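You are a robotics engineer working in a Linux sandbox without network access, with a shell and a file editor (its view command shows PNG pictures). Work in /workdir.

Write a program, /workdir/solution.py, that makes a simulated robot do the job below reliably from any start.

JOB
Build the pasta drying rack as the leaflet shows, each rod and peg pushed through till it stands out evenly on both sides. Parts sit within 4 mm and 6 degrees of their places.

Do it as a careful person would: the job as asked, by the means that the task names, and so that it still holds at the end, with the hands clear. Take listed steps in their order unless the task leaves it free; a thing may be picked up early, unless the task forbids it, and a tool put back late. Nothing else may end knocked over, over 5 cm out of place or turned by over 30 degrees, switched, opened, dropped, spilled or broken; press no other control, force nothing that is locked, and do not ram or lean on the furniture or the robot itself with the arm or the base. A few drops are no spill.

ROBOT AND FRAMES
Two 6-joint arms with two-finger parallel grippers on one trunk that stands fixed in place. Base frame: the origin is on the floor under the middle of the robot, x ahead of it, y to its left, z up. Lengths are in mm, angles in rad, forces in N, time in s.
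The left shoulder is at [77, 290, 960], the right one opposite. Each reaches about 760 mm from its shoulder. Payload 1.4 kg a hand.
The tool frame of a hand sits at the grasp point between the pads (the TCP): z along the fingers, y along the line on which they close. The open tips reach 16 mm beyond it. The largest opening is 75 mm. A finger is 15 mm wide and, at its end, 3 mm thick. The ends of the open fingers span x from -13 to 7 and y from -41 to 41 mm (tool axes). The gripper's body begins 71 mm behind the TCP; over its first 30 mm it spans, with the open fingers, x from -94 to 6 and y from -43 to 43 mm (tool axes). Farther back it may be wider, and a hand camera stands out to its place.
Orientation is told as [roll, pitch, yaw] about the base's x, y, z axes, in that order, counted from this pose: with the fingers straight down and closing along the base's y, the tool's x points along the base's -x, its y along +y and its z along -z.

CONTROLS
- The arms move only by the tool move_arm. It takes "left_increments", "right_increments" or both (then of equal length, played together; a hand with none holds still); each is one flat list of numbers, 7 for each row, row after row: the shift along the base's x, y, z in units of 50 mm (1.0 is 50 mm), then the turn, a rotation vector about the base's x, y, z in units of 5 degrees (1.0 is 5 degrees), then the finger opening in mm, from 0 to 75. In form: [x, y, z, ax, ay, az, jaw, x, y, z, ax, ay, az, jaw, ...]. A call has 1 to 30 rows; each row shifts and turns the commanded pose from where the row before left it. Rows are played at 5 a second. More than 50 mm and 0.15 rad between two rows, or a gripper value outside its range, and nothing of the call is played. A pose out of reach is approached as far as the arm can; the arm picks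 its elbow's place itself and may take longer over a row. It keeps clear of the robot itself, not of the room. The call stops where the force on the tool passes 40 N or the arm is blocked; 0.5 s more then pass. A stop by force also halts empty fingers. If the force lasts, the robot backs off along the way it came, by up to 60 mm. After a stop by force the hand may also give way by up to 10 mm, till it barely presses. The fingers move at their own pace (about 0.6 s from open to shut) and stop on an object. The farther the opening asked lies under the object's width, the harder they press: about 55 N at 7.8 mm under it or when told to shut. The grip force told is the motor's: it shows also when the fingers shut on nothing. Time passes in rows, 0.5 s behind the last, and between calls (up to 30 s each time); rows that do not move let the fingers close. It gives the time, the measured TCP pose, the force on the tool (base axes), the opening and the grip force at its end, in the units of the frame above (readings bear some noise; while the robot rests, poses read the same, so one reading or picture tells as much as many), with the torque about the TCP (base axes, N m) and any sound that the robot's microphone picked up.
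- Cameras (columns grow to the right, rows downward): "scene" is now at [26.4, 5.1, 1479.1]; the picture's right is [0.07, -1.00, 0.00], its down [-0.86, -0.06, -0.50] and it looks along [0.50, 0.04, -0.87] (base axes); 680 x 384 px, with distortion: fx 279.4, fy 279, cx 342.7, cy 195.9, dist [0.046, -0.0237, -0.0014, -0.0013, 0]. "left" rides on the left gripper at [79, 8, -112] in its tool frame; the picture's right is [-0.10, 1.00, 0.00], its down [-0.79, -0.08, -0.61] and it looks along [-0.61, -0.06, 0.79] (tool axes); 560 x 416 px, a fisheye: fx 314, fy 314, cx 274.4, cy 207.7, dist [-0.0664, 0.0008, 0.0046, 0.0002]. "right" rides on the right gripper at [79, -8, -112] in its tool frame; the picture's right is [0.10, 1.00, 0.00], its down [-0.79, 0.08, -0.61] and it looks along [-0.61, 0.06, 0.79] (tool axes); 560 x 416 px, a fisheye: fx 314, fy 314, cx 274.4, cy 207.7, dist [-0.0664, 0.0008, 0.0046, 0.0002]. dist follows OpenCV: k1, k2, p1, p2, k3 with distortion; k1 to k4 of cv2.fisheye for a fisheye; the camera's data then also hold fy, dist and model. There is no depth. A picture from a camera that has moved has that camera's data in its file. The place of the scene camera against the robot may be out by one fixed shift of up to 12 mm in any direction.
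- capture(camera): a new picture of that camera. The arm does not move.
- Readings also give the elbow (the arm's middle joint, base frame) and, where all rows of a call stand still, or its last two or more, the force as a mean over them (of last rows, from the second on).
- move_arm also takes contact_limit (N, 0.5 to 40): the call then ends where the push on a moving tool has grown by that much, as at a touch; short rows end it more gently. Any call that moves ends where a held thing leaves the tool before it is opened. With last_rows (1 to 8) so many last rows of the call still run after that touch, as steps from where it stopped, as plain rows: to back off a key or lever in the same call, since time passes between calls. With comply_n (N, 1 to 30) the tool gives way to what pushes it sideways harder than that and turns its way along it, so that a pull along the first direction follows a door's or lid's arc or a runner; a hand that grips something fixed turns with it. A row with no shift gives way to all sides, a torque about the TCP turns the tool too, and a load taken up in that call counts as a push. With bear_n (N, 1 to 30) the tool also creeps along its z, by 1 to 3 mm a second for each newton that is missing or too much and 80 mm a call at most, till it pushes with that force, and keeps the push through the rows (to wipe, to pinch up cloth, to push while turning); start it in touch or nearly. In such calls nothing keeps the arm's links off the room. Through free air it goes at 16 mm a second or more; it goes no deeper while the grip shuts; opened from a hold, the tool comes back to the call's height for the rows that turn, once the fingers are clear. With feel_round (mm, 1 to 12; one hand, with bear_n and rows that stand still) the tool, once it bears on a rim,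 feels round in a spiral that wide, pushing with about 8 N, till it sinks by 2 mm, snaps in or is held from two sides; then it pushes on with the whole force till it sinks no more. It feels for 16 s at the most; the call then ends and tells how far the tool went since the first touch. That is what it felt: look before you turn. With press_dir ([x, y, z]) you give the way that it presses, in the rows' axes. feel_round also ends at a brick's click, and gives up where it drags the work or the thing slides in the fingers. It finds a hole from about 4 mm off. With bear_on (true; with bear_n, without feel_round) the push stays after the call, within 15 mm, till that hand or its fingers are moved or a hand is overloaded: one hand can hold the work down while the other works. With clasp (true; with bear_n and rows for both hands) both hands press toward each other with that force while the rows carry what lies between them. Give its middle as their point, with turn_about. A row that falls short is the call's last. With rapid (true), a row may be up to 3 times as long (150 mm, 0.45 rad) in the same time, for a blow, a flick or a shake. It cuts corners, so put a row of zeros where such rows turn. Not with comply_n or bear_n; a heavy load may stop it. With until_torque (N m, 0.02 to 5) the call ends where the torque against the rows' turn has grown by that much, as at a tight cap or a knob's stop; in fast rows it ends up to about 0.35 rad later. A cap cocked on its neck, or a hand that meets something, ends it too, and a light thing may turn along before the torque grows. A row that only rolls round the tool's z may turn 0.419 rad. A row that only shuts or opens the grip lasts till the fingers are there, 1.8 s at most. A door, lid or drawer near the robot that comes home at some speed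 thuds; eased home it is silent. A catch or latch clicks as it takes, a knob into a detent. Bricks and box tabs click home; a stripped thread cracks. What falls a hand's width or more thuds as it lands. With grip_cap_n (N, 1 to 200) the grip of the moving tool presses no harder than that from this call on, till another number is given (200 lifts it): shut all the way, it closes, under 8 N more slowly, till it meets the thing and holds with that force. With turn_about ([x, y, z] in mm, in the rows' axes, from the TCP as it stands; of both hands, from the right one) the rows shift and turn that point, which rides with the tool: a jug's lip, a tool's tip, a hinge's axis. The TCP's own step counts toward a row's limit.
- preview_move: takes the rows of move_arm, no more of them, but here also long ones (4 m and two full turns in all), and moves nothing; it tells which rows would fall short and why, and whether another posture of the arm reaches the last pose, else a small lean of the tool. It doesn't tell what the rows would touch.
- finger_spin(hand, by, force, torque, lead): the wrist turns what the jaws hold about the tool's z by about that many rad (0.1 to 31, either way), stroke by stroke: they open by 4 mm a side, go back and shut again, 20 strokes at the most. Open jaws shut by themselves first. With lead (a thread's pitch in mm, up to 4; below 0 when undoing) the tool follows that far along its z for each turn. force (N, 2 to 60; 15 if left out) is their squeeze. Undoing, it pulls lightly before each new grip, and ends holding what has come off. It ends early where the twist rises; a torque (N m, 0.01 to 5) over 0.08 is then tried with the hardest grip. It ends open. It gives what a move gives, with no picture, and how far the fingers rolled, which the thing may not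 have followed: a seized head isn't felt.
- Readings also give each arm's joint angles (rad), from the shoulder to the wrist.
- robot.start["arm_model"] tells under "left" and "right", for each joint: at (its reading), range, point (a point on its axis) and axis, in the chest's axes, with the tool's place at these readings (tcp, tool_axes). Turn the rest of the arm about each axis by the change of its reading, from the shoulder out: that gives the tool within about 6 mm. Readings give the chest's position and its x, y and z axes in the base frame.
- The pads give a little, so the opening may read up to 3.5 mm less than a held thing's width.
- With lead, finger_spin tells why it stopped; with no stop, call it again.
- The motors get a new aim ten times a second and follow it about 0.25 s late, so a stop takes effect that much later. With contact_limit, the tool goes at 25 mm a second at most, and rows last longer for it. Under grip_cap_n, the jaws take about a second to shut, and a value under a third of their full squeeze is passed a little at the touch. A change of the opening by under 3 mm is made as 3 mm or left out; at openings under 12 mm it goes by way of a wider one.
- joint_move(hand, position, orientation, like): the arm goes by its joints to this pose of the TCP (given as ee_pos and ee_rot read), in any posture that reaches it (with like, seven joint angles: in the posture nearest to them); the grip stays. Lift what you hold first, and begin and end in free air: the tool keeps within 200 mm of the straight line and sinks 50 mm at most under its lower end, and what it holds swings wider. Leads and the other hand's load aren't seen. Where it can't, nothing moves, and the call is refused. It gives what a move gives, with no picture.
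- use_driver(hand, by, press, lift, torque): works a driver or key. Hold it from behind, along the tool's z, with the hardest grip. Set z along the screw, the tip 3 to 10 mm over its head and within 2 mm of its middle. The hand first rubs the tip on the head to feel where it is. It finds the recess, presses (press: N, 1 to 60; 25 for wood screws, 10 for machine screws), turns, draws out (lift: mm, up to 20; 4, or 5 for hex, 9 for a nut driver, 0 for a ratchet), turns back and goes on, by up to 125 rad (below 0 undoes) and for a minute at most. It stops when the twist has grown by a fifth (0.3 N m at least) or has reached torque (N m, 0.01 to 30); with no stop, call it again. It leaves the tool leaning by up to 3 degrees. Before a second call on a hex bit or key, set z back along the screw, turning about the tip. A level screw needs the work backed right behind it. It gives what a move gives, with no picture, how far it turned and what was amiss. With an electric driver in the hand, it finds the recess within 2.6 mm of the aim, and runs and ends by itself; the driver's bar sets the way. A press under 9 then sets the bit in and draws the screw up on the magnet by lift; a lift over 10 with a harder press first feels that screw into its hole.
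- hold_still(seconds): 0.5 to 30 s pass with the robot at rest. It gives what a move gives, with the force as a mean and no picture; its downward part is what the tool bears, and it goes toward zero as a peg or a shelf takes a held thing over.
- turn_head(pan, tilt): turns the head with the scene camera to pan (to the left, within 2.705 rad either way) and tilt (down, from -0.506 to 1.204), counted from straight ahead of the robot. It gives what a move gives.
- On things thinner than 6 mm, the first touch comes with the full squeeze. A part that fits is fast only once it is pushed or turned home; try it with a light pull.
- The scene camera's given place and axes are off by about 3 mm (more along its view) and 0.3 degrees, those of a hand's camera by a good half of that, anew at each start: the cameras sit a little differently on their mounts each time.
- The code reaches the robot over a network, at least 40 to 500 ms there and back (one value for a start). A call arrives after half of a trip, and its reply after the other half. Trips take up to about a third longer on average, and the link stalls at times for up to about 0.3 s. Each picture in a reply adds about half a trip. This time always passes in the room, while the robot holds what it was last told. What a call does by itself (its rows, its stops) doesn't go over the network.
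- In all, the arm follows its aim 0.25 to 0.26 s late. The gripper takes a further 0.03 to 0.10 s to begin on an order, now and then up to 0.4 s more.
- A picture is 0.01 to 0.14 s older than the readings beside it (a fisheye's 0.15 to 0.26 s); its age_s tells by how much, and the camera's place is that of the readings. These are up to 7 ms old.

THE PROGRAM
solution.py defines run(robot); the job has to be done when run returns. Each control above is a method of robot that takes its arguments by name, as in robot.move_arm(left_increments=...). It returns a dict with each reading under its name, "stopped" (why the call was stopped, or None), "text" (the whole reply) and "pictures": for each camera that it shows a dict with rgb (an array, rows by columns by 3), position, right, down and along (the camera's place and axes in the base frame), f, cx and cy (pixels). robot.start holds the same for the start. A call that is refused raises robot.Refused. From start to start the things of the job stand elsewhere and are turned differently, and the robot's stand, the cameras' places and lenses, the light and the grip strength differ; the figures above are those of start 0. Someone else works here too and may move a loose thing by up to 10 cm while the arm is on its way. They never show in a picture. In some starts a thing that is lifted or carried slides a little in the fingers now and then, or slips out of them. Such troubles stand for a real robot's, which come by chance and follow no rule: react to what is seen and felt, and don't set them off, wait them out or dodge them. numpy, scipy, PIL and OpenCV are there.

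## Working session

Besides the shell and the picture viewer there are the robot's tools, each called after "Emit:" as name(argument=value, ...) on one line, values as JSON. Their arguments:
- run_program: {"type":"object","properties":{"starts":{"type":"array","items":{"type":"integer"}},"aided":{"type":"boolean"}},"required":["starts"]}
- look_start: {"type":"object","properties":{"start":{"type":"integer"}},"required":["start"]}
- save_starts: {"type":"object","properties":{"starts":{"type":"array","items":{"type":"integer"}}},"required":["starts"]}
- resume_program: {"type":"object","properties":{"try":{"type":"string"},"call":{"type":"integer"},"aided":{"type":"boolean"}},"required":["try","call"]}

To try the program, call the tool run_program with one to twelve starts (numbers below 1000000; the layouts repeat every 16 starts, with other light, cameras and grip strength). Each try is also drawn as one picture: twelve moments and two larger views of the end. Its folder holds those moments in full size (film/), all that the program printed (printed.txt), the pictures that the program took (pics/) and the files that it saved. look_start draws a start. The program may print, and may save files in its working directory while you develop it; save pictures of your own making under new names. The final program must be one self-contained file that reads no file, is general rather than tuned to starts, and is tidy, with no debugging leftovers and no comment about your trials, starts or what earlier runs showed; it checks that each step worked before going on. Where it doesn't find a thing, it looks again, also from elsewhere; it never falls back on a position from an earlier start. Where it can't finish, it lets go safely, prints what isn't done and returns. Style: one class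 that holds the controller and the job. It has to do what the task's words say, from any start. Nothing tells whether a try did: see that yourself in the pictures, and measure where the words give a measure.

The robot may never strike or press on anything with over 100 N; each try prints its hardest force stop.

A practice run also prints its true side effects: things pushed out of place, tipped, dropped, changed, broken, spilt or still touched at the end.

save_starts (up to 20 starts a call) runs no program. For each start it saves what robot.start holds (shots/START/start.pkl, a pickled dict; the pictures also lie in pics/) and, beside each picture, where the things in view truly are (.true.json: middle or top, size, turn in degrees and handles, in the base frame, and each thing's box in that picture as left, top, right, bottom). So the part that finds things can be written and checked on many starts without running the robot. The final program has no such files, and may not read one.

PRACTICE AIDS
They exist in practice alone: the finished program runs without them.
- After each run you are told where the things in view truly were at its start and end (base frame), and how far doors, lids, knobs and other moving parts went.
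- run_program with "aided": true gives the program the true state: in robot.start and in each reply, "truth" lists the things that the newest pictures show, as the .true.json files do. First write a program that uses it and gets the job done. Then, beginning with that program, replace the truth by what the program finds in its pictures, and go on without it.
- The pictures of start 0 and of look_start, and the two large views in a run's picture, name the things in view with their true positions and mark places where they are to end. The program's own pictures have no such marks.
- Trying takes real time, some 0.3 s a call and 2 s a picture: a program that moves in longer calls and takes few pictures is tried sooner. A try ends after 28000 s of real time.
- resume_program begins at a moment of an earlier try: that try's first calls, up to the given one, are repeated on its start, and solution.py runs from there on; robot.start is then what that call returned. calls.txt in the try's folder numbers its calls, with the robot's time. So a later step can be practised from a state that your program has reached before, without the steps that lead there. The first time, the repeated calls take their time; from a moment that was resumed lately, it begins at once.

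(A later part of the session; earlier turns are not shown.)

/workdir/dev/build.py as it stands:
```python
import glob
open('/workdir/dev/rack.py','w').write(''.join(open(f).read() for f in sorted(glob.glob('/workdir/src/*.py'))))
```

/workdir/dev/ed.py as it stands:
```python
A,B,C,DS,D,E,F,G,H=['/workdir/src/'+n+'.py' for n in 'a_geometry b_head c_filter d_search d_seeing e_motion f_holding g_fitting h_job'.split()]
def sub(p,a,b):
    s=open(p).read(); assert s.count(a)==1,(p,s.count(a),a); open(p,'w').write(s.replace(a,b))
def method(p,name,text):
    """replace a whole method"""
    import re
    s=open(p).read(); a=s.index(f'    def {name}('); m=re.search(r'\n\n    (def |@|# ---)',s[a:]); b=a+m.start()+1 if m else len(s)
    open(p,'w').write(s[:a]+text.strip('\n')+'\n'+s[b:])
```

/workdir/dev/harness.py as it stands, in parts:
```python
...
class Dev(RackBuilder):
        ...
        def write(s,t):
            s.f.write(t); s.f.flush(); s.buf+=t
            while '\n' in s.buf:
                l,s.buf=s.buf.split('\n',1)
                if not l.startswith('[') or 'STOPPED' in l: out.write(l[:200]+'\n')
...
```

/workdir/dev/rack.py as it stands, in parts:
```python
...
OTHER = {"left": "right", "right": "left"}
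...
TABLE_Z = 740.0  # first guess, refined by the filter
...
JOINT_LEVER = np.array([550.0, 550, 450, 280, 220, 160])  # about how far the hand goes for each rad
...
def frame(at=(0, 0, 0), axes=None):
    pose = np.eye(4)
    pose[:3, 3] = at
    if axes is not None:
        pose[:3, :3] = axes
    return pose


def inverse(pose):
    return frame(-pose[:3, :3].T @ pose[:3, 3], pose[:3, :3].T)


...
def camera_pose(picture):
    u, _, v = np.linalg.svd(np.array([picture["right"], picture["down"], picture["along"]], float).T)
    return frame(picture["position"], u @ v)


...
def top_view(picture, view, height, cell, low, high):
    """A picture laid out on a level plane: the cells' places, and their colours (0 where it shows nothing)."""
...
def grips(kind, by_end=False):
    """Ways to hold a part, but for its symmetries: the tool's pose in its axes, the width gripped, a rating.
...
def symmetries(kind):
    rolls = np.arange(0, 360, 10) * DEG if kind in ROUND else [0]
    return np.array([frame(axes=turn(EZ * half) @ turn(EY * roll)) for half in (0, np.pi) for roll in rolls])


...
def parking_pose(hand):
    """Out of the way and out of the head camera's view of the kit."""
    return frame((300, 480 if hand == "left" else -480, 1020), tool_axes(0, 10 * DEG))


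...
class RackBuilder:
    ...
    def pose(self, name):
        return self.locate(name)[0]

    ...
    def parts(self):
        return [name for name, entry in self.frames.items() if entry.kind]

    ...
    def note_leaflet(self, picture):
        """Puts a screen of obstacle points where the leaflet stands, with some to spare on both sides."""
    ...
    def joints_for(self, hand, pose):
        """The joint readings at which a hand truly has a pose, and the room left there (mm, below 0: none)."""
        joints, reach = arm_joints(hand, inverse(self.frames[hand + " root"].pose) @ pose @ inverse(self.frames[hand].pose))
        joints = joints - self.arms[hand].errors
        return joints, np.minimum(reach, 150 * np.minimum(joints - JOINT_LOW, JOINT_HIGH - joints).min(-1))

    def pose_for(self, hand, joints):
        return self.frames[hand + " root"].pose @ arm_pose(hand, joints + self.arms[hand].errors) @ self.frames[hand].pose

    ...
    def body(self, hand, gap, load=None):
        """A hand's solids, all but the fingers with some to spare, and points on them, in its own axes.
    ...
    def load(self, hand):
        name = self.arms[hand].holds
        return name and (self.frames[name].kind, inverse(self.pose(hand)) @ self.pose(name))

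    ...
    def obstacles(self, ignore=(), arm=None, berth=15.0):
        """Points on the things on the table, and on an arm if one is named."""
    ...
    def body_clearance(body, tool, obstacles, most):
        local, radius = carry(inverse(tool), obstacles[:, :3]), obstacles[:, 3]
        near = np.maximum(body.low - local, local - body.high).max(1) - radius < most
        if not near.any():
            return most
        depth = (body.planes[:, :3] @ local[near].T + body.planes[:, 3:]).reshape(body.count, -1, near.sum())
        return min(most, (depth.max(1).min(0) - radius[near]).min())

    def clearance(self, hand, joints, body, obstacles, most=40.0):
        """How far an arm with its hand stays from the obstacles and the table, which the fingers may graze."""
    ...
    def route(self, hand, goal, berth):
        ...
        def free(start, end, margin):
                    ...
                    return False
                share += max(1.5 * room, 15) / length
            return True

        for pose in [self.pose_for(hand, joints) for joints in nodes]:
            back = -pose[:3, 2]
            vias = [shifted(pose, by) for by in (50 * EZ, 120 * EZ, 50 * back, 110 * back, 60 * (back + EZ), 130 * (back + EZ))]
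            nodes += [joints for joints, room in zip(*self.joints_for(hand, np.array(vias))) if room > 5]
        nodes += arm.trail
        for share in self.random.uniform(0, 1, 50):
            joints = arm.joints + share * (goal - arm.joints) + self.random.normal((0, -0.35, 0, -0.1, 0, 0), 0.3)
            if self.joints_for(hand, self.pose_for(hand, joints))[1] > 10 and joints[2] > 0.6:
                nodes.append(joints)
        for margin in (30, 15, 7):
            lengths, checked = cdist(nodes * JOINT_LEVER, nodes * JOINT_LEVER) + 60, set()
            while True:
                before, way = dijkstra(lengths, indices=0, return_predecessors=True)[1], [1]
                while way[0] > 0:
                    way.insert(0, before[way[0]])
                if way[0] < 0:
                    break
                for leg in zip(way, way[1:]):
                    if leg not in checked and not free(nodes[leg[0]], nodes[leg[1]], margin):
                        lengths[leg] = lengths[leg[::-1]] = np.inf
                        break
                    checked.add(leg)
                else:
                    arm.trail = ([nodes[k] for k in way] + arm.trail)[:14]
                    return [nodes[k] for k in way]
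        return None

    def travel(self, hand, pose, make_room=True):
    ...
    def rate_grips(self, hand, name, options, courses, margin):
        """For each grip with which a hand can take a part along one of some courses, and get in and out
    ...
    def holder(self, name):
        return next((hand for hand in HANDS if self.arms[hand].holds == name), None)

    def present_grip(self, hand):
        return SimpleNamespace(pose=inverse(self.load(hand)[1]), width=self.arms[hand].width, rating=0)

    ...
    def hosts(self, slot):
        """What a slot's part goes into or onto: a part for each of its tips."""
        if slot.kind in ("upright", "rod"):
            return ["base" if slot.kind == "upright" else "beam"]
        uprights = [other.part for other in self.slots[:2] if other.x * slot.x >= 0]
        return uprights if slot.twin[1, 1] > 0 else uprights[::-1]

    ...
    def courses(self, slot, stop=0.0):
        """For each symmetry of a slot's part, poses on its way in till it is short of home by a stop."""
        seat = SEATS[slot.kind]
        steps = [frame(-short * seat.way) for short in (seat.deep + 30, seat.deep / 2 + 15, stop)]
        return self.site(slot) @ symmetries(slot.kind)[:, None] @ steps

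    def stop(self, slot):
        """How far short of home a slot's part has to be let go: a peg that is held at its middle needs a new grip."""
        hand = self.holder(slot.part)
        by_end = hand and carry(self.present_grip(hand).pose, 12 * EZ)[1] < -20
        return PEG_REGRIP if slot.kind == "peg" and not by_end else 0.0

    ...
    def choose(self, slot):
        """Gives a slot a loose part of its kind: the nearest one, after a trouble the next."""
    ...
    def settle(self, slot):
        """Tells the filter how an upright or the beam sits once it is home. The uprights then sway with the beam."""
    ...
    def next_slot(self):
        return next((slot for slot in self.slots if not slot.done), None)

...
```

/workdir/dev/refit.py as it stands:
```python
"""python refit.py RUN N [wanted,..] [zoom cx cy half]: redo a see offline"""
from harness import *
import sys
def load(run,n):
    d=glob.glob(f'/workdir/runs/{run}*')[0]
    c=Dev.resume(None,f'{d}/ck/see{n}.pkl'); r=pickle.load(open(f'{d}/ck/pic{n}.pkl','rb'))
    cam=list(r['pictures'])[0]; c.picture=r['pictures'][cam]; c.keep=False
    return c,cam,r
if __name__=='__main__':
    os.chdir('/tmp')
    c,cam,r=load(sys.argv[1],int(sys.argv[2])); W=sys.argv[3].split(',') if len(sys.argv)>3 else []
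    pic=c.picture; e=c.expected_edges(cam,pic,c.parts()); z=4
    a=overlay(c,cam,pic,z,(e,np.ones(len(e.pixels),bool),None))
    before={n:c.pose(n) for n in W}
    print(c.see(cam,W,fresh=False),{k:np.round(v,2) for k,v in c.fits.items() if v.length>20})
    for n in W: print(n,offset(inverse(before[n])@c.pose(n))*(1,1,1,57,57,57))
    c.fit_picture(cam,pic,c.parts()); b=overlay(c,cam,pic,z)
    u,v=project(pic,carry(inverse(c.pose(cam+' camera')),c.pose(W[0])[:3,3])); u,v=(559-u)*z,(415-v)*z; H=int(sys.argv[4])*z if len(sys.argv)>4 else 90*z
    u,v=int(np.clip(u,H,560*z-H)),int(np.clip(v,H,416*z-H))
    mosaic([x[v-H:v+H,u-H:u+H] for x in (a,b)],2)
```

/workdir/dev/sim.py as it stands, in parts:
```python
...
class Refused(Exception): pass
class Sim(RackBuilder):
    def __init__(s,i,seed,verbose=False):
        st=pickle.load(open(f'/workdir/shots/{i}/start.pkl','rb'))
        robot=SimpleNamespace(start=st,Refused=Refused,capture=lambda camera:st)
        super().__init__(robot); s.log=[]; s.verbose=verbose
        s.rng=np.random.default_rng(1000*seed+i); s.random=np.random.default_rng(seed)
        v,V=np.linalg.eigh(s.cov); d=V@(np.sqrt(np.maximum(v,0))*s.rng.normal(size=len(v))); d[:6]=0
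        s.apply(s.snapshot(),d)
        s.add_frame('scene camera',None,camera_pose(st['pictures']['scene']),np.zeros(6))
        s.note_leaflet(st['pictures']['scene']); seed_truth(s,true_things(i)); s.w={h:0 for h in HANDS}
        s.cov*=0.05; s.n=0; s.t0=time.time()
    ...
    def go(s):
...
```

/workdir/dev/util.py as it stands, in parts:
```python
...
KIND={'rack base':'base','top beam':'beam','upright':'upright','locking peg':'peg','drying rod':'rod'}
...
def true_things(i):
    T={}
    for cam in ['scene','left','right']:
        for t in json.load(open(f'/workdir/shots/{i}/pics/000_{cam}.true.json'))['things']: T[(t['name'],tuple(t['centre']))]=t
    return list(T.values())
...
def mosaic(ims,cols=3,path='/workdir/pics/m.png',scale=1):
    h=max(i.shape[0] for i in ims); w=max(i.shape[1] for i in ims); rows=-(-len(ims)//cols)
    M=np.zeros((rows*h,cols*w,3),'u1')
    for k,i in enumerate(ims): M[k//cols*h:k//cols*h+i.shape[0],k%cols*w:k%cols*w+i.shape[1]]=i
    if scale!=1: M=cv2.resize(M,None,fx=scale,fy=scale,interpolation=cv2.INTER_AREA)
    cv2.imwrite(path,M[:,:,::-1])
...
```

```bash
cd /workdir/dev && cat > t30.py <<'EOF'
from sim import *
class S(Sim):
    def recover(s,slot,t):
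        traceback.print_exception(t,limit=-5); pickle.dump({k:v for k,v in s.__dict__.items() if k!='robot'},open('/tmp/st.pkl','wb')); raise SystemExit('stop')
c=S(int(sys.argv[2]),int(sys.argv[1]),True); print(c.go())
for h in HANDS: print(h,c.arms[h].joints,c.pose(h)[:3,3],c.pose(h)[:3,2],c.arms[h].errors)
for n in c.parts(): print(n,c.frames[n].parent,c.pose(n)[:3,3],c.pose(n)[:3,0],c.pose(n)[:3,2])
EOF
export OMP_NUM_THREADS=1 OPENBLAS_NUM_THREADS=1; python t30.py 0 8 2>&1 | cut -c1-200; python t30.py 0 10 2>&1 | cut -c1-200
```

```text
Traceback (most recent call last):
  File "/workdir/dev/rack.py", line 1586, in bring
    self.hand_over(name, *meeting, options[index])
    ~~~~~~~~~~~~~~^^^^^^^^^^^^^^^^^^^^^^^^^^^^^^^^
  File "/workdir/dev/sim.py", line 38, in hand_over
    s.say('HANDOVER',name); super().hand_over(name,*a)
                            ~~~~~~~~~~~~~~~~~^^^^^^^^^
  File "/workdir/dev/rack.py", line 1465, in hand_over
    self.travel(giver, pose @ inverse(self.load(giver)[1]))
    ~~~~~~~~~~~^^^^^^^^^^^^^^^^^^^^^^^^^^^^^^^^^^^^^^^^^^^^
  File "/workdir/dev/rack.py", line 1263, in travel
    return self.travel(hand, pose, False)
           ~~~~~~~~~~~^^^^^^^^^^^^^^^^^^^
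  File "/workdir/dev/rack.py", line 1265, in travel
    raise Trouble(f"no free way for the {hand} hand")
rack.Trouble: no free way for the left hand
   0 grasp left upright 1 36 [ -0.  10. -71.] [ 0.   -0.71  0.71]
   1 HANDOVER upright 1
Trouble: no free way for the left hand.
FAIL stop
left [-0.02  0.38  2.24 -0.3  -0.17  0.08] [496.54 265.76 820.62] [ 0.69 -0.15 -0.71] [-0.01 -0.02 -0.    0.05  0.04  0.04]
right [-0.64  0.08  1.58  1.31  0.14 -0.53] [ 300. -480. 1020.] [ 0.17  0.   -0.98] [ 0.    0.02 -0.01  0.01 -0.02 -0.09]
base table [ 546. -106.  751.] [ 0.99 -0.14  0.  ] [0. 0. 1.]
beam table [532.  42. 754.] [1.   0.02 0.  ] [0. 0. 1.]
upright 0 table [591. 138. 751.] [0.14 0.99 0.  ] [ 0.99 -0.14  0.  ]
peg 0 table [ 660. -319.  761.] [1. 0. 0.] [0. 0. 1.]
upright 1 left [564.26 251.37 806.61] [ 0.21  0.98 -0.  ] [ 0.98 -0.21 -0.02]
peg 1 table [ 700. -319.  761.] [1. 0. 0.] [0. 0. 1.]
rod 0 table [ 373. -391.  762.] [ 0.98 -0.17  0.  ] [0. 0. 1.]
rod 1 table [ 410. -398.  762.] [ 0.98 -0.17  0.  ] [0. 0. 1.]
rod 2 table [ 448. -404.  762.] [ 0.98 -0.17  0.  ] [0. 0. 1.]
rod 3 table [ 485. -411.  762.] [ 0.98 -0.17  0.  ] [0. 0. 1.]
rod 4 table [ 522. -418.  762.] [ 0.98 -0.17  0.  ] [0. 0. 1.]
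Traceback (most recent call last):
  File "/workdir/dev/rack.py", line 1674, in fill
    hand = self.present(slot)
  File "/workdir/dev/rack.py", line 1592, in present
    seat, hand = SEATS[slot.kind], self.bring(slot)
                                   ~~~~~~~~~~^^^^^^
  File "/workdir/dev/rack.py", line 1573, in bring
    self.pick(name, self.courses(slot, self.stop(slot)))
    ~~~~~~~~~^^^^^^^^^^^^^^^^^^^^^^^^^^^^^^^^^^^^^^^^^^^
  File "/workdir/dev/rack.py", line 1363, in pick
    hand = self.take(name, grips(kind), shifted(pose, 50 * EZ), courses)
  File "/workdir/dev/rack.py", line 1350, in take
    raise Lost([name], "cannot be taken")
rack.Lost: the upright 1 cannot be taken in the expected place
   0 grasp left upright 0 36 [ -0.  11. -11.] [ 0.   -0.87  0.5 ]
   1 HANDOVER upright 0
   1 grasp right upright 0 22 [-5.  0. 49.] [-0.97 -0.   -0.26]
   5 done upright 0
Trouble: the upright 1 cannot be taken in the expected place.
FAIL stop
left [-0.75  0.69  1.91 -0.48  0.23  1.62] [527.2  -17.26 855.8 ] [ 0.74 -0.41 -0.54] [-0.02  0.   -0.02  0.05 -0.01 -0.02]
right [ 0.4   0.59  1.8  -0.53 -0.43  0.14] [ 623.16 -128.12  920.57] [ 0.95 -0.07 -0.3 ] [ 0.01 -0.   -0.01  0.04 -0.03  0.  ]
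base table [ 550. -123.  751.] [ 1.   -0.07  0.  ] [0. 0. 1.]
beam table [542.  11. 754.] [1.   0.07 0.  ] [0. 0. 1.]
upright 0 base [ 661.73 -130.81  864.  ] [-1.    0.07 -0.  ] [-0.  0.  1.]
peg 0 table [ 622. -337.  761.] [ 1.   -0.07  0.  ] [0. 0. 1.]
upright 1 table [562. 245. 751.] [0.12 0.99 0.  ] [ 0.99 -0.12  0.  ]
peg 1 table [ 662. -340.  761.] [ 1.   -0.07  0.  ] [0. 0. 1.]
rod 0 table [ 401. -367.  762.] [1. 0. 0.] [0. 0. 1.]
rod 1 table [ 439. -367.  762.] [1. 0. 0.] [0. 0. 1.]
rod 2 table [ 477. -367.  762.] [1. 0. 0.] [0. 0. 1.]
rod 3 table [ 515. -366.  762.] [1. 0. 0.] [0. 0. 1.]
rod 4 table [ 553. -366.  762.] [1. 0. 0.] [0. 0. 1.]
```

```bash
cd /workdir/dev && python - <<'EOF'
from util import *
ims=[]
for i in range(16):
    st=pickle.load(open(f'/workdir/shots/{i}/start.pkl','rb'))
    p=st['pictures']['scene']
    pl,col=top_view(p,camera_pose(p),750,3.0,(130,-600),(850,600))
    im=np.ascontiguousarray(col.astype('u1')[::-1,::-1]); cv2.putText(im,str(i),(5,20),0,.7,(255,255,0),2); ims.append(im)
mosaic(ims,4)
EOF
```

```text
(no output)
```

View /workdir/pics/m.png

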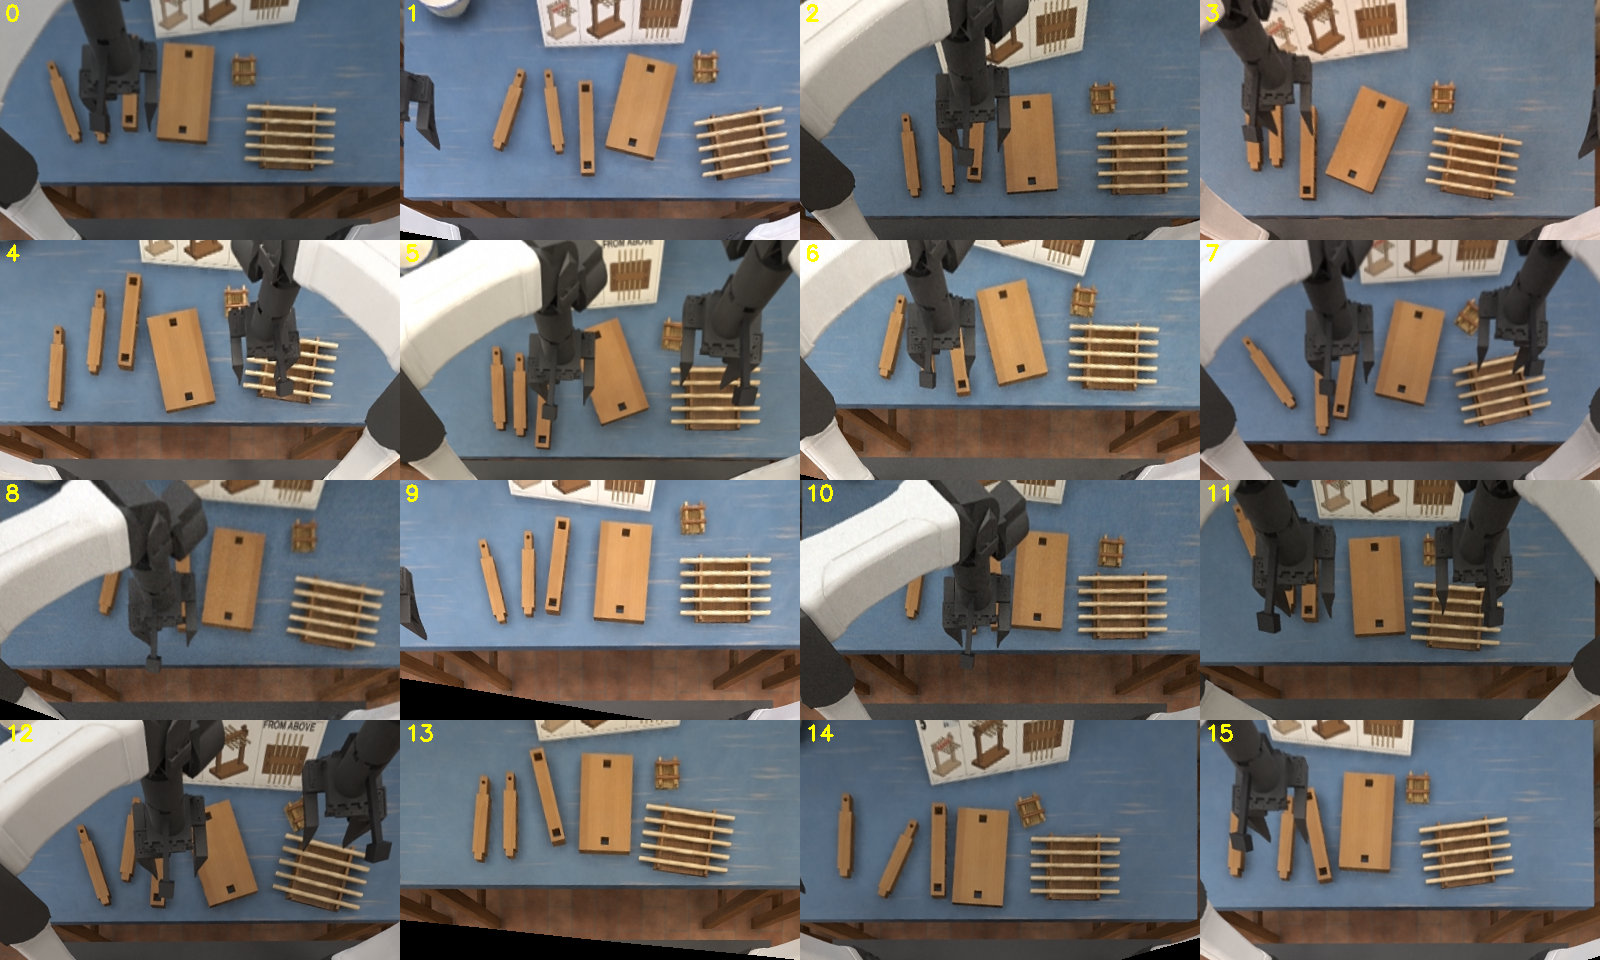

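```bash
cd /workdir/dev && cat >> sim.py <<'EOF'
def loadst(i=0):
    c=Sim.__new__(Sim); c.__dict__.update(pickle.load(open('/tmp/st.pkl','rb'))); st=pickle.load(open(f'/workdir/shots/{i}/start.pkl','rb'))
    c.robot=SimpleNamespace(start=st,Refused=Refused,capture=lambda camera:st); return c
EOF
cat > t31.py <<'EOF'
from sim import *
c=loadst(10); name='upright 1'; print(c.leaflet.min(0),c.leaflet.max(0),c.rests)
O=grips('upright'); tw=symmetries('upright'); obs=c.obstacles([name])
for g in O:
    for t in tw:
        p=c.pose(name)@t@g.pose
        j,r=c.joints_for('left',p)
        if r>0 and p[2,2]<0: print(g.width,g.pose[:3,3].round(),p[:3,2],j,round(r),round(c.clearance('left',j,c.body('left',g.width+20),obs),1))
EOF
python t31.py | head -50
```

```text
[285.09  57.   740.  ] [ 698.57  657.   1010.  ] {}
36 [  0.   1. -65.] [-0.26  0.03 -0.97] [-0.12  1.48  0.36  1.51  0.    0.01] 1 -47.6
36 [ -0.   9. -65.] [ 0.  0. -1.] [-0.12  0.99  1.23  0.87  0.01  0.01] 60 -36.0
36 [  0.  -0. -65.] [ 0.  0. -1.] [-0.12  1.01  1.24  0.84  0.01  0.01] 61 -34.3
36 [ -0.   9. -35.] [ 0.  0. -1.] [-0.12  1.13  0.95  1.01  0.01  0.01] 30 -40.4
36 [  0.  -0. -35.] [ 0.  0. -1.] [-0.12  1.15  0.96  0.99  0.01  0.01] 31 -41.8
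36 [-0.  9. -5.] [ 0.  0. -1.] [-0.12  1.43  0.35  1.31  0.01  0.01] 1 -46.6
36 [ 0. -0. -5.] [ 0.  0. -1.] [-0.12  1.43  0.39  1.27  0.01  0.01] 1 -47.5
36 [ -0.  10. -68.] [ 0.26 -0.03 -0.97] [-0.12  0.75  1.69  0.4   0.01  0.01] 126 -25.7
36 [ -0.   1. -65.] [ 0.26 -0.03 -0.97] [-0.12  0.77  1.68  0.38  0.01  0.01] 125 -29.0
36 [ -0.  10. -38.] [ 0.26 -0.03 -0.97] [-0.12  0.84  1.5   0.49  0.01  0.01] 96 -44.7
36 [ -0.   1. -35.] [ 0.26 -0.03 -0.97] [-0.12  0.87  1.49  0.47  0.01  0.01] 95 -49.3
36 [-0. 10. -8.] [ 0.26 -0.03 -0.97] [-0.12  0.95  1.28  0.59  0.01  0.01] 66 -40.4
36 [-0.  1. -5.] [ 0.26 -0.03 -0.97] [-0.12  0.98  1.27  0.58  0.01  0.01] 65 -40.4
36 [ 0. 10. 22.] [ 0.26 -0.03 -0.97] [-0.12  1.09  1.01  0.72  0.01  0.01] 37 -49.4
36 [ 0.  1. 25.] [ 0.26 -0.03 -0.97] [-0.12  1.12  1.    0.71  0.01  0.01] 35 -46.4
36 [ 0. 10. 47.] [ 0.26 -0.03 -0.97] [-0.12  1.26  0.68  0.89  0.01  0.01] 12 -43.7
36 [ 0.  1. 50.] [ 0.26 -0.03 -0.97] [-0.12  1.29  0.65  0.88  0.01  0.01] 10 -46.6
36 [ -0.  11. -71.] [ 0.5  -0.06 -0.87] [-0.12  0.59  2.04 -0.07  0.01  0.01] 152 -17.0
36 [ -0.   2. -66.] [ 0.5  -0.06 -0.87] [-0.12  0.63  2.02 -0.09  0.01  0.01] 155 -24.3
36 [ -0.  11. -41.] [ 0.5  -0.06 -0.87] [-0.12  0.67  1.89  0.    0.01  0.01] 162 -26.5
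36 [ -0.   2. -36.] [ 0.5  -0.06 -0.87] [-0.12  0.71  1.87 -0.01  0.01  0.01] 158 -28.0
36 [ -0.  11. -11.] [ 0.5  -0.06 -0.87] [-0.12  0.76  1.72  0.08  0.01  0.01] 132 -29.4
36 [-0.  2. -6.] [ 0.5  -0.06 -0.87] [-0.12  0.8   1.7   0.07  0.01  0.01] 128 -32.7
36 [ 0. 11. 19.] [ 0.5  -0.06 -0.87] [-0.12  0.85  1.54  0.17  0.01  0.01] 102 -50.8
36 [ 0.  2. 24.] [ 0.5  -0.06 -0.87] [-0.12  0.89  1.51  0.16  0.01  0.01] 98 -44.4
36 [ 0. 11. 44.] [ 0.5  -0.06 -0.87] [-0.12  0.94  1.37  0.26  0.01  0.01] 78 -40.1
36 [ 0.  2. 49.] [ 0.5  -0.06 -0.87] [-0.12  0.98  1.34  0.25  0.01  0.01] 74 -40.1
36 [ -0.  10. -71.] [ 0.7  -0.09 -0.71] [-0.12  0.56  2.32 -0.57  0.02  0.01] 110 -5.5
36 [ -0.   1. -66.] [ 0.7  -0.09 -0.71] [-0.12  0.6   2.29 -0.59  0.02  0.01] 114 -11.4
36 [ -0.  10. -41.] [ 0.7  -0.09 -0.71] [-0.12  0.62  2.18 -0.5   0.02  0.01] 131 -18.8
36 [ -0.   1. -36.] [ 0.7  -0.09 -0.71] [-0.12  0.66  2.16 -0.52  0.02  0.01] 135 -24.7
36 [ -0.  10. -11.] [ 0.7  -0.09 -0.71] [-0.12  0.69  2.04 -0.42  0.01  0.01] 153 -27.9
36 [-0.  1. -6.] [ 0.7  -0.09 -0.71] [-0.12  0.73  2.01 -0.44  0.01  0.01] 157 -29.1
36 [ 0. 10. 19.] [ 0.7  -0.09 -0.71] [-0.12  0.76  1.88 -0.34  0.01  0.01] 161 -27.9
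36 [ 0.  1. 24.] [ 0.7  -0.09 -0.71] [-0.12  0.8   1.85 -0.35  0.01  0.01] 155 -27.2
36 [ 0. 10. 44.] [ 0.7  -0.09 -0.71] [-0.12  0.83  1.74 -0.27  0.01  0.01] 136 -39.0
36 [ 0.  1. 49.] [ 0.7  -0.09 -0.71] [-0.12  0.87  1.71 -0.28  0.01  0.01] 130 -40.6
36 [ -0.   7. -71.] [ 0.86 -0.11 -0.5 ] [-0.12  0.68  2.51 -1.14  0.02  0.01] 59 -13.5
36 [  0.  -2. -62.] [ 0.86 -0.11 -0.5 ] [-0.12  0.73  2.46 -1.15  0.02  0.01] 58 -22.5
36 [ -0.   7. -41.] [ 0.86 -0.11 -0.5 ] [-0.12  0.71  2.38 -1.05  0.02  0.01] 73 -13.5
36 [  0.  -2. -32.] [ 0.86 -0.11 -0.5 ] [-0.12  0.76  2.33 -1.05  0.02  0.01] 73 -22.5
36 [  0.   7. -11.] [ 0.86 -0.11 -0.5 ] [-0.12  0.75  2.24 -0.96  0.02  0.01] 87 -19.2
36 [ 0. -2. -2.] [ 0.86 -0.11 -0.5 ] [-0.12  0.8   2.2  -0.96  0.02  0.01] 87 -25.7
36 [ 0.  7. 19.] [ 0.86 -0.11 -0.5 ] [-0.12  0.8   2.1  -0.87  0.02  0.01] 100 -28.9
36 [ 0. -2. 28.] [ 0.86 -0.11 -0.5 ] [-0.12  0.85  2.06 -0.86  0.02  0.01] 101 -28.1
36 [ 0.  7. 44.] [ 0.86 -0.11 -0.5 ] [-0.12  0.85  1.98 -0.79  0.02  0.01] 112 -28.5
36 [ 0. -2. 53.] [ 0.86 -0.11 -0.5 ] [-0.12  0.9   1.93 -0.79  0.02  0.01] 112 -29.4
22 [  4.  -0. -37.] [ 0.6  0.8 -0. ] [-0.51  1.45  1.56 -1.48  1.46  1.59] 8 -31.0
22 [ -4.   0. -32.] [ 0.6  0.8 -0. ] [-0.49  1.45  1.55 -1.47  1.43  1.59] 9 -31.0
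```

```bash
cd /workdir/dev && python - <<'EOF'
from util import *
for i in range(16):
    print(i,[(t['name'],t['centre'],t.get('size'),t.get('yaw')) for t in true_things(i) if t['name'] not in KIND and 'rest' not in t['name']])
EOF
```

```text
0 []
1 []
2 []
3 []
4 []
5 []
6 []
7 []
8 []
9 []
10 []
11 []
12 []
13 []
14 []
15 []
```

```bash
cd /workdir/dev && python - <<'EOF'
from ed import *
s=open('sim.py').read()
s=s.replace("s.note_leaflet(st['pictures']['scene']); ","a=np.array(FOOT[i],float); line=np.polyfit(a[1::2],a[::2],1); y,z=np.meshgrid(a[1::2].mean()+np.arange(-300,301,15),np.arange(0,281,15)); s.leaflet=np.stack([np.polyval(line,y)+.15*z,y,TABLE_Z+z],-1).reshape(-1,3)\n        ")
s=s.replace("class Sim(","FOOT=[(736,135,790,-300),(712,165,724,-255),(640,150,700,-270),(655,390,709,-21),(778,174,745,-240),(670,240,652,-171),(850,150,745,-255),(724,210,760,-225),(784,60,760,-345),(808,270,760,-165),(760,210,799,-225),(739,255,730,-180),(715,75,700,-345),(790,180,850,-240),(661,210,730,-210),(775,390,754,-15)]\nclass Sim(")
open('sim.py','w').write(s)
sub(E,'''        nodes += arm.trail
        for share in self.random.uniform(0, 1, 50):
            joints = arm.joints + share * (goal - arm.joints) + self.random.normal((0, -0.35, 0, -0.1, 0, 0), 0.3)
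            if self.joints_for(hand, self.pose_for(hand, joints))[1] > 10 and joints[2] > 0.6:
                nodes.append(joints)
        for margin in (30, 15, 7):
            lengths, checked = cdist(nodes * JOINT_LEVER, nodes * JOINT_LEVER) + 60, set()
            while True:
                before, way = dijkstra(lengths, indices=0, return_predecessors=True)[1], [1]
                while way[0] > 0:
                    way.insert(0, before[way[0]])
                if way[0] < 0:
                    break
                for leg in zip(way, way[1:]):
                    if leg not in checked and not free(nodes[leg[0]], nodes[leg[1]], margin):
                        lengths[leg] = lengths[leg[::-1]] = np.inf
                        break
                    checked.add(leg)
                else:
                    arm.trail = ([nodes[k] for k in way] + arm.trail)[:14]
                    return [nodes[k] for k in way]
        return None
''','''        nodes += arm.trail
        for share in self.random.uniform(0, 1, 90):
            joints = arm.joints + share * (goal - arm.joints) + self.random.normal((0, -0.35, 0, -0.1, 0, 0), 0.3)
            if self.joints_for(hand, self.pose_for(hand, joints))[1] > 10 and joints[2] > 0.6:
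                nodes.append(joints)
        for margin in (30, 15, 7):
            lengths, checked = cdist(nodes * JOINT_LEVER, nodes * JOINT_LEVER) + 60, set()
            while True:
                before, way = dijkstra(lengths, indices=0, return_predecessors=True)[1], [1]
                while way[0] > 0:
                    way.insert(0, before[way[0]])
                if way[0] < 0:
                    break
                for leg in [(k, k) for k in way] + list(zip(way, way[1:])):
                    if leg not in checked and not free(nodes[leg[0]], nodes[leg[1]], margin):
                        lengths[leg if leg[0] != leg[1] else leg[0]] = np.inf
                        break
                    checked.add(leg)
                else:
                    arm.trail = ([nodes[k] for k in way] + arm.trail)[:14]
                    return [nodes[k] for k in way]
        return None
''')
EOF
python build.py; export OMP_NUM_THREADS=1 OPENBLAS_NUM_THREADS=1; cat > t32.py <<'EOF'
from sim import *
class S(Sim):
    def route(s,hand,goal,berth):
        t=time.time(); r=super().route(hand,goal,berth)
        if time.time()-t>1.5 or r is None:
            a=s.arms[hand]; body,obs=s.body(hand,a.gap,s.load(hand)),s.obstacles([a.holds],OTHER[hand],berth)
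            print('   route',hand,'%.1fs'%(time.time()-t),r and len(r),a.joints,goal,[round(s.clearance(hand,j,body,obs)) for j in (a.joints,goal)],len(obs),[f.name for f in traceback.extract_stack()[-4:-1]])
        return r
c=S(int(sys.argv[2]),int(sys.argv[1]),True); print(c.go())
EOF
timeout 500 python t32.py 0 0 | cut -c1-220
```

```text
   0 grasp left upright 1 36 [ -0.  11. -11.] [ 0.   -0.87  0.5 ]
   1 HANDOVER upright 1
   1 grasp right upright 1 22 [-6.  0. 50.] [-1.  0.  0.]
   3 done upright 1
   4 grasp left upright 0 36 [ -0.  11. -11.] [ 0.   -0.87  0.5 ]
   4 HANDOVER upright 0
   5 grasp right upright 0 22 [-5.  0. 49.] [-0.97 -0.   -0.26]
   8 done upright 0
  10 grasp left beam 40 [-31.  -0.   8.] [ 0.64  0.   -0.77]
  14 done beam
  17 grasp right peg 0 10 [-0. -7. 13.] [ 0.    0.5  -0.87]
  23 grasp right peg 0 10 [ -0. -34.   9.] [ 0.    0.17 -0.98]
  25 done peg 0
  27 grasp right peg 1 10 [ 0. -5. 10.] [ 0.    0.5  -0.87]
  33 grasp left peg 1 10 [ -0. -32.   8.] [ 0.  0. -1.]
  37 done peg 1
  39 grasp left rod 0 12 [  -0. -110.    9.] [ 0.    0.5  -0.87]
   route left 2.9s 5 [-0.99  0.78  1.42  0.35 -0.21  0.59] [ 0.22  0.68  1.93 -0.87 -0.86  1.61] [30, 28] 9197 ['fill', 'present', 'travel']
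  44 done rod 0
  46 grasp right rod 1 12 [  -0. -107.    8.] [ 0.    0.26 -0.97]
  48 done rod 1
  50 grasp right rod 2 12 [  -0. -107.    8.] [ 0.    0.26 -0.97]
  53 done rod 2
  55 grasp right rod 3 12 [  -0. -107.    8.] [ 0.    0.26 -0.97]
  57 done rod 3
  60 grasp right rod 4 12 [  -0. -107.    8.] [ 0.    0.26 -0.97]
   route right 2.1s 3 [-0.18  0.82  1.26  1.1   0.26 -1.68] [ 0.2   0.04  2.    0.51  0.16 -1.3 ] [40, 27] 9197 ['fill', 'present', 'travel']
  65 done rod 4
  65 done peg 0
  65 done peg 1
  65 done rod 0
  65 done rod 1
  65 done rod 2
  65 done rod 3
  65 done rod 4
ok
```

```bash
cd /workdir/dev && export OMP_NUM_THREADS=1 OPENBLAS_NUM_THREADS=1; (python sim.py 0 1 2 3 4 5 6 7 > /tmp/s0a.txt 2>&1 &) ; timeout 575 python sim.py 0 8 9 10 11 12 13 14 15 > /tmp/s0b.txt 2>&1; cat /tmp/s0a.txt /tmp/s0b.txt | cut -c1-600
```

```text
L1 s0 base [ 517. -121.] yaw -14 ok 104s HANDOVER upright 0 | HANDOVER upright 1
L2 s0 base [409. -81.] yaw 4 ok 169s 
L8 s0 base [ 546. -106.] yaw -8 ok 170s HANDOVER upright 1 | HANDOVER upright 0
L9 s0 base [560. -60.] yaw -5 ok 201s HANDOVER upright 1 | HANDOVER upright 0 | HANDOVER beam | HANDOVER beam | HANDOVER beam | TROUBLE beam 0 no hand can take the beam to its place | HANDOVER beam | HANDOVER beam | HANDOVER beam | TROUBLE beam 0 no hand can take the beam to its place | HANDOVER beam | HANDOVER beam | HANDOVER beam | TROUBLE beam 0 no hand can take the beam to its place | HANDOVER beam | HANDOVER beam
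L10 s0 base [ 550. -123.] yaw -4 FAIL there is no room to lay the upright 1 down 27s HANDOVER upright 0 | HANDOVER upright 1 | TROUBLE upright -112.0 no hand can take the upright 1 to its place | TROUBLE upright -112.0 no hand can take the upright 1 to its place | TROUBLE upright -112.0 no hand can take the upright 1 to its place | TROUBLE upright -112.0 no hand can take the upright 1 to its place | LAY upright 1 | TROUBLE upright -112.0 there is no room to lay the upright 1 down | TROUBLE upright -112.0 no hand can take the upright 1 to its place | TROUBLE upright -112.0 no hand can take the 
```

```bash
cd /workdir/dev && pkill -f sim.py; cat /tmp/s0a.txt | cut -c1-300; export OMP_NUM_THREADS=1 OPENBLAS_NUM_THREADS=1; python t30.py 0 10 2>&1 | cut -c1-200 | tail -22; cat > t33.py <<'EOF'
from sim import *
c=loadst(int(sys.argv[1])); slot=c.next_slot(); name=slot.part; h=c.holder(name); g=c.present_grip(h); kind=slot.kind
C=c.courses(slot,c.stop(slot)); obs=c.obstacles([name]); body=c.body(h,g.width+PLAY[kind])
print('grip',g.pose[:3,3],g.pose[:3,0],g.pose[:3,2], 'self',c.body_clearance(body,g.pose,np.c_[SHAPES[kind].skin,np.zeros(len(SHAPES[kind].skin))],10))
for w in C[:4]:
    P=np.concatenate([w@g.pose,w[-1:]@g.pose@frame(-45*EZ)]); j,r=c.joints_for(h,P)
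    print(P[2,:3,2],r,j[2],[round(c.clearance(h,q,body,obs),1) for q in j])
for hand in HANDS:
    O=grips(kind,True); R=c.rate_grips(hand,name,O,C,MARGIN[kind]); print(hand,len(R))
    for k in sorted(R,key=lambda k:-R[k][0])[:12]: print('  ',O[k].width,O[k].pose[:3,3].round(),O[k].pose[:3,0].round(2),O[k].pose[:3,2].round(2),np.round(R[k],1))
EOF
python t33.py 10
```

```text
L1 s0 base [ 517. -121.] yaw -14 ok 104s HANDOVER upright 0 | HANDOVER upright 1
L2 s0 base [409. -81.] yaw 4 ok 169s 
   1 grasp left upright 0 36 [ -0.  11. -11.] [ 0.   -0.87  0.5 ]
   1 HANDOVER upright 0
   1 grasp right upright 0 22 [-5.  0. 49.] [-0.97 -0.   -0.26]
   5 done upright 0
   6 grasp left upright 1 36 [ -0.  11. -11.] [ 0.   -0.87  0.5 ]
   7 HANDOVER upright 1
   7 grasp right upright 1 22 [-4.  0. 47.] [-0.87 -0.   -0.5 ]
Trouble: no hand can take the upright 1 to its place.
FAIL stop
left [ 0.63  0.05  1.6   1.3  -0.11  0.63] [ 300.  480. 1020.] [ 0.17  0.   -0.98] [-0.02  0.   -0.02  0.05 -0.01 -0.02]
right [ 0.32 -0.08  2.14 -0.3   0.37  0.56] [ 471.43  -77.62 1069.99] [ 0.77  0.61 -0.22] [ 0.01 -0.   -0.01  0.04 -0.03  0.  ]
base table [ 550. -123.  751.] [ 1.   -0.07  0.  ] [0. 0. 1.]
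beam table [542.  11. 754.] [1.   0.07 0.  ] [0. 0. 1.]
upright 0 base [ 661.73 -130.81  864.  ] [-1.    0.07 -0.  ] [-0.  0.  1.]
peg 0 table [ 622. -337.  761.] [ 1.   -0.07  0.  ] [0. 0. 1.]
upright 1 right [ 464.54  -50.43 1032.37] [-0.92 -0.34 -0.2 ] [ 0.06 -0.62  0.79]
peg 1 table [ 662. -340.  761.] [ 1.   -0.07  0.  ] [0. 0. 1.]
rod 0 table [ 401. -367.  762.] [1. 0. 0.] [0. 0. 1.]
rod 1 table [ 439. -367.  762.] [1. 0. 0.] [0. 0. 1.]
rod 2 table [ 477. -367.  762.] [1. 0. 0.] [0. 0. 1.]
rod 3 table [ 515. -366.  762.] [1. 0. 0.] [0. 0. 1.]
rod 4 table [ 553. -366.  762.] [1. 0. 0.] [0. 0. 1.]
grip [-4.69  0.   46.69] [ 0.5   0.   -0.87] [-0.87 -0.   -0.5 ] self 4.656125433967858
[-0.86  0.06 -0.5 ] [-156.16 -149.94 -143.59 -147.99] [ 0.33  1.36  0.25  2.49  0.38 -2.92] [np.float64(5.4), np.float64(2.3), np.float64(-1.2), np.float64(2.5)]
[ 0.86 -0.06 -0.5 ] [130.45 120.94 112.75 105.31] [ 0.63  0.11  2.3  -0.24 -0.57  0.39] [40.0, 40.0, 40.0, 40.0]
left 23
   22 [-5. -0. -6.] [ 0.26  0.   -0.97] [-0.97 -0.   -0.26] [15.  1.]
   22 [-5.  0. 24.] [ 0.26  0.   -0.97] [-0.97 -0.   -0.26] [14.2  1. ]
   22 [-5.  0. 49.] [ 0.26  0.   -0.97] [-0.97 -0.   -0.26] [13.2  1. ]
   22 [ 3.  0. -4.] [ 0.26  0.   -0.97] [-0.97 -0.   -0.26] [13.  1.]
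   36 [ 0.  1. 25.] [ 0.    0.26 -0.97] [-0.   -0.97 -0.26] [12.8  0. ]
   36 [ 0.  1. -5.] [ 0.    0.26 -0.97] [-0.   -0.97 -0.26] [12.5  0. ]
   22 [-4.  0. 47.] [ 0.5   0.   -0.87] [-0.87 -0.   -0.5 ] [12.3  1. ]
   22 [ 3.  0. 26.] [ 0.26  0.   -0.97] [-0.97 -0.   -0.26] [12.2  1. ]
   36 [ 0.  1. 50.] [ 0.    0.26 -0.97] [-0.   -0.97 -0.26] [11.8  0. ]
   36 [ 0.  0. 50.] [ 0.  0. -1.] [ 0. -1.  0.] [11.4  0. ]
   36 [ 0. 10. -2.] [ 0.    0.26 -0.97] [-0.   -0.97 -0.26] [11.3  0. ]
   22 [-6.  0. 50.] [ 0.  0. -1.] [-1.  0.  0.] [11.3  1. ]
right 40
   22 [-5. -0. -6.] [ 0.26  0.   -0.97] [-0.97 -0.   -0.26] [14.4  1. ]
   22 [-5.  0. 24.] [ 0.26  0.   -0.97] [-0.97 -0.   -0.26] [13.8  1. ]
   22 [-4.  0. 47.] [ 0.5   0.   -0.87] [-0.87 -0.   -0.5 ] [13.1  1. ]
   22 [-5.  0. 49.] [ 0.26  0.   -0.97] [-0.97 -0.   -0.26] [13.  1.]
   22 [ 3.  0. -4.] [ 0.26  0.   -0.97] [-0.97 -0.   -0.26] [12.3  1. ]
   22 [ 3.  0. 26.] [ 0.26  0.   -0.97] [-0.97 -0.   -0.26] [11.7  1. ]
   36 [ 0.  2. -4.] [ 0.   -0.5   0.87] [-0.   -0.87 -0.5 ] [11.3  1. ]
   22 [ 4.  0. 52.] [ 0.5   0.   -0.87] [-0.87 -0.   -0.5 ] [11.1  1. ]
   22 [ 3.  0. 51.] [ 0.26  0.   -0.97] [-0.97 -0.   -0.26] [10.9  1. ]
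   36 [ 0.  2. 51.] [ 0.    0.5  -0.87] [-0.   -0.87 -0.5 ] [10.9  1. ]
   36 [ 0.  2. 26.] [ 0.   -0.5   0.87] [-0.   -0.87 -0.5 ] [10.5  1. ]
   36 [  0.   2. -34.] [ 0.   -0.5   0.87] [-0.   -0.87 -0.5 ] [10.2  1. ]
```

```bash
cd /workdir/dev && cat > t34.py <<'EOF'
from sim import *
def built(i,seed,upto):
    c=Sim(i,seed); 
    for slot in c.slots[:upto]:
        c.choose(slot); f=c.frames[slot.part]; par=c.hosts(slot)[0] if slot.kind in ROUND else 'base'
        f.pose=inverse(c.pose(par))@c.aim(slot,0); f.parent=par; slot.done=True; c.settle(slot)
    for h in HANDS: c.arms[h].joints=c.joints_for(h,parking_pose(h))[0]
    return c
if __name__=='__main__':
  c=built(9,0,2); slot=c.slots[2]; c.choose(slot); name=slot.part; kind='beam'
  C=c.courses(slot); obs=c.obstacles([name]); itself=np.c_[SHAPES[kind].skin,np.zeros(len(SHAPES[kind].skin))]
  for h in HANDS:
    body=c.body(h,60)
    for g in grips(kind):
        for w in C:
            P=np.concatenate([w@g.pose,w[-1:]@g.pose@frame(-45*EZ)]); j,r=c.joints_for(h,P)
            if r.min()>-15 and g.pose[0,3]<20: print(h,g.pose[:3,3].round(),g.pose[:3,2],'self %.0f'%c.body_clearance(body,g.pose,itself,20),r.round(),j[0],np.round([c.clearance(h,q,body,obs) for q in j]))
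EOF
python t34.py
```

```text
left [-81.  -0.   8.] [ 0.64  0.   -0.77] self 10 [-11.  12.  32.  33.] [-0.8   0.95  0.26  1.33  0.45 -0.48] [32. 19.  5. 19.]
left [-81.  -0.   7.] [ 0.77  0.   -0.64] self 10 [25. 48. 68. 75.] [-0.84  0.65  0.89  0.85  0.56 -0.43] [40. 19.  3. 19.]
left [-56.  -0.   7.] [ 0.77  0.   -0.64] self 10 [11. 33. 52. 61.] [-0.8   0.78  0.67  0.93  0.54 -0.4 ] [40. 27. -5. 19.]
left [-31.  -0.   7.] [ 0.77  0.   -0.64] self 10 [-5. 17. 35. 45.] [-0.77  1.    0.26  1.1   0.52 -0.38] [40. 36.  6. 15.]
left [-80.  -0.   5.] [ 0.87  0.   -0.5 ] self 6 [ 63.  85. 104. 116.] [-0.87  0.5   1.26  0.47  0.67 -0.35] [40. 19.  1. 19.]
left [-55.  -0.   5.] [ 0.87  0.   -0.5 ] self 6 [ 49.  70.  88. 102.] [-0.83  0.58  1.14  0.49  0.64 -0.33] [ 40.  19. -14.  19.]
left [-30.  -0.   5.] [ 0.87  0.   -0.5 ] self 6 [33. 54. 71. 87.] [-0.8   0.67  0.99  0.53  0.61 -0.3 ] [30. 24. -8.  3.]
left [-5.  0.  5.] [ 0.87  0.   -0.5 ] self -16 [17. 37. 54. 72.] [-0.77  0.79  0.79  0.6   0.58 -0.28] [ 16.   2. -17.   4.]
right [-80.  -0.   9.] [ 0.5   0.   -0.87] self 10 [ 2. 26. 48. 42.] [ 0.57  0.83  0.42  1.5  -0.34  0.62] [38. 19.  8. 19.]
right [-55.  -0.   9.] [ 0.5   0.   -0.87] self 10 [-13.  10.  31.  26.] [ 0.54  0.95  0.23  1.57 -0.33  0.59] [40. 38. 10. 19.]
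right [-81.  -0.   8.] [ 0.64  0.   -0.77] self 10 [38. 62. 84. 83.] [ 0.61  0.54  1.    1.07 -0.46  0.6 ] [40. 19.  5. 19.]
right [-56.  -0.   8.] [ 0.64  0.   -0.77] self 10 [23. 47. 67. 68.] [ 0.57  0.64  0.83  1.12 -0.44  0.57] [40. 32.  3. 19.]
right [-31.  -0.   8.] [ 0.64  0.   -0.77] self 10 [ 8. 30. 50. 53.] [ 0.54  0.79  0.57  1.22 -0.42  0.54] [40. 40. 17. 26.]
right [-6.  0.  8.] [ 0.64  0.   -0.77] self 3 [-9. 13. 33. 37.] [ 0.51  0.98  0.23  1.36 -0.4   0.52] [40. 18.  1. 38.]
right [-81.  -0.   7.] [ 0.77  0.   -0.64] self 10 [ 74.  98. 119. 124.] [ 0.65  0.39  1.31  0.76 -0.57  0.56] [40. 19.  3. 19.]
right [-56.  -0.   7.] [ 0.77  0.   -0.64] self 10 [ 60.  83. 104. 110.] [ 0.61  0.46  1.2   0.77 -0.55  0.53] [40. 27. -5. 19.]
right [-31.  -0.   7.] [ 0.77  0.   -0.64] self 10 [45. 68. 87. 96.] [ 0.57  0.55  1.07  0.8  -0.52  0.5 ] [40. 36.  6. 15.]
right [-6.  0.  7.] [ 0.77  0.   -0.64] self -1 [30. 51. 70. 80.] [ 0.54  0.66  0.91  0.85 -0.5   0.47] [ 35.  13. -10.  22.]
right [19.  0.  7.] [ 0.77  0.   -0.64] self -19 [13. 34. 52. 64.] [ 0.51  0.79  0.68  0.93 -0.48  0.45] [ 36.  -5. -17.  16.]
right [-80.  -0.   5.] [ 0.87  0.   -0.5 ] self 6 [112. 128. 128. 120.] [ 0.68  0.28  1.57  0.43 -0.68  0.49] [40. 19.  1. 19.]
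right [-55.  -0.   5.] [ 0.87  0.   -0.5 ] self 6 [ 98. 120. 133. 125.] [ 0.64  0.35  1.48  0.43 -0.65  0.45] [ 40.  19. -14.  19.]
right [-30.  -0.   5.] [ 0.87  0.   -0.5 ] self 6 [ 83. 105. 123. 130.] [ 0.61  0.43  1.38  0.44 -0.62  0.43] [30. 24. -8.  3.]
right [-5.  0.  5.] [ 0.87  0.   -0.5 ] self -16 [ 68.  88. 106. 123.] [ 0.57  0.51  1.27  0.46 -0.59  0.4 ] [ 13.   2. -17.   4.]
```

```bash
cd /workdir && cat dev/t23.py; grep -n "Trouble\|DONE" runs/028_start38/log.txt | head -20; ls runs/028_start38/pics | tail -8; ls runs/028_start38/ck | tail -5; tail -5 runs/028_start38/calls.txt | cut -c1-200
```

```text
from refit import *
import rack
os.chdir('/tmp')
for run,n in (('028_start38',120),('028_start41',151)):
    d=glob.glob(f'/workdir/runs/{run}*')[0]
    ns=sorted(int(os.path.basename(f)[3:-4]) for f in glob.glob(d+'/ck/see*.pkl')); n=max(k for k in ns if k<=n+1)
    c,_,_=load(run,n); c.note=lambda *w:None; sl=c.next_slot(); print(run,n,sl.kind,sl.part,c.site(sl)[:3,3])
    opts=grips(sl.kind,True)
    for h in HANDS:
        r=c.rate_grips(h,sl.part,opts,c.courses(sl),MARGIN[sl.kind])
        print(h,len(r),[(round(v[0],1),opts[k].width,opts[k].pose[:3,3].round(),opts[k].pose[:3,2].round(1)) for k,v in sorted(r.items(),key=lambda kv:-kv[1][0])[:5]])
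40:[104] DONE upright 1 t=193 real=137
48:Trouble: no hand can take the upright 0 to its place.
50:Trouble: no hand can take the upright 0 to its place.
51:Trouble: no hand can take the upright 0 to its place.
52:Trouble: no hand can take the upright 0 to its place.
53:Trouble: there is no room to lay the upright 0 down.
55:Trouble: no hand can take the upright 0 to its place.
56:Trouble: no hand can take the upright 0 to its place.
57:Trouble: no hand can take the upright 0 to its place.
58:Trouble: there is no room to lay the upright 0 down.
146_right.json
146_right.png
154_scene.json
154_scene.png
155_scene.json
155_scene.png
156_scene.json
156_scene.png
see93.pkl
see94.pkl
see96.pkl
see97.pkl
see99.pkl
126 254.8 s move_arm
127 266.3 s move_arm
128 266.4 s capture
129 278.5 s capture
130 287.3 s capture
```

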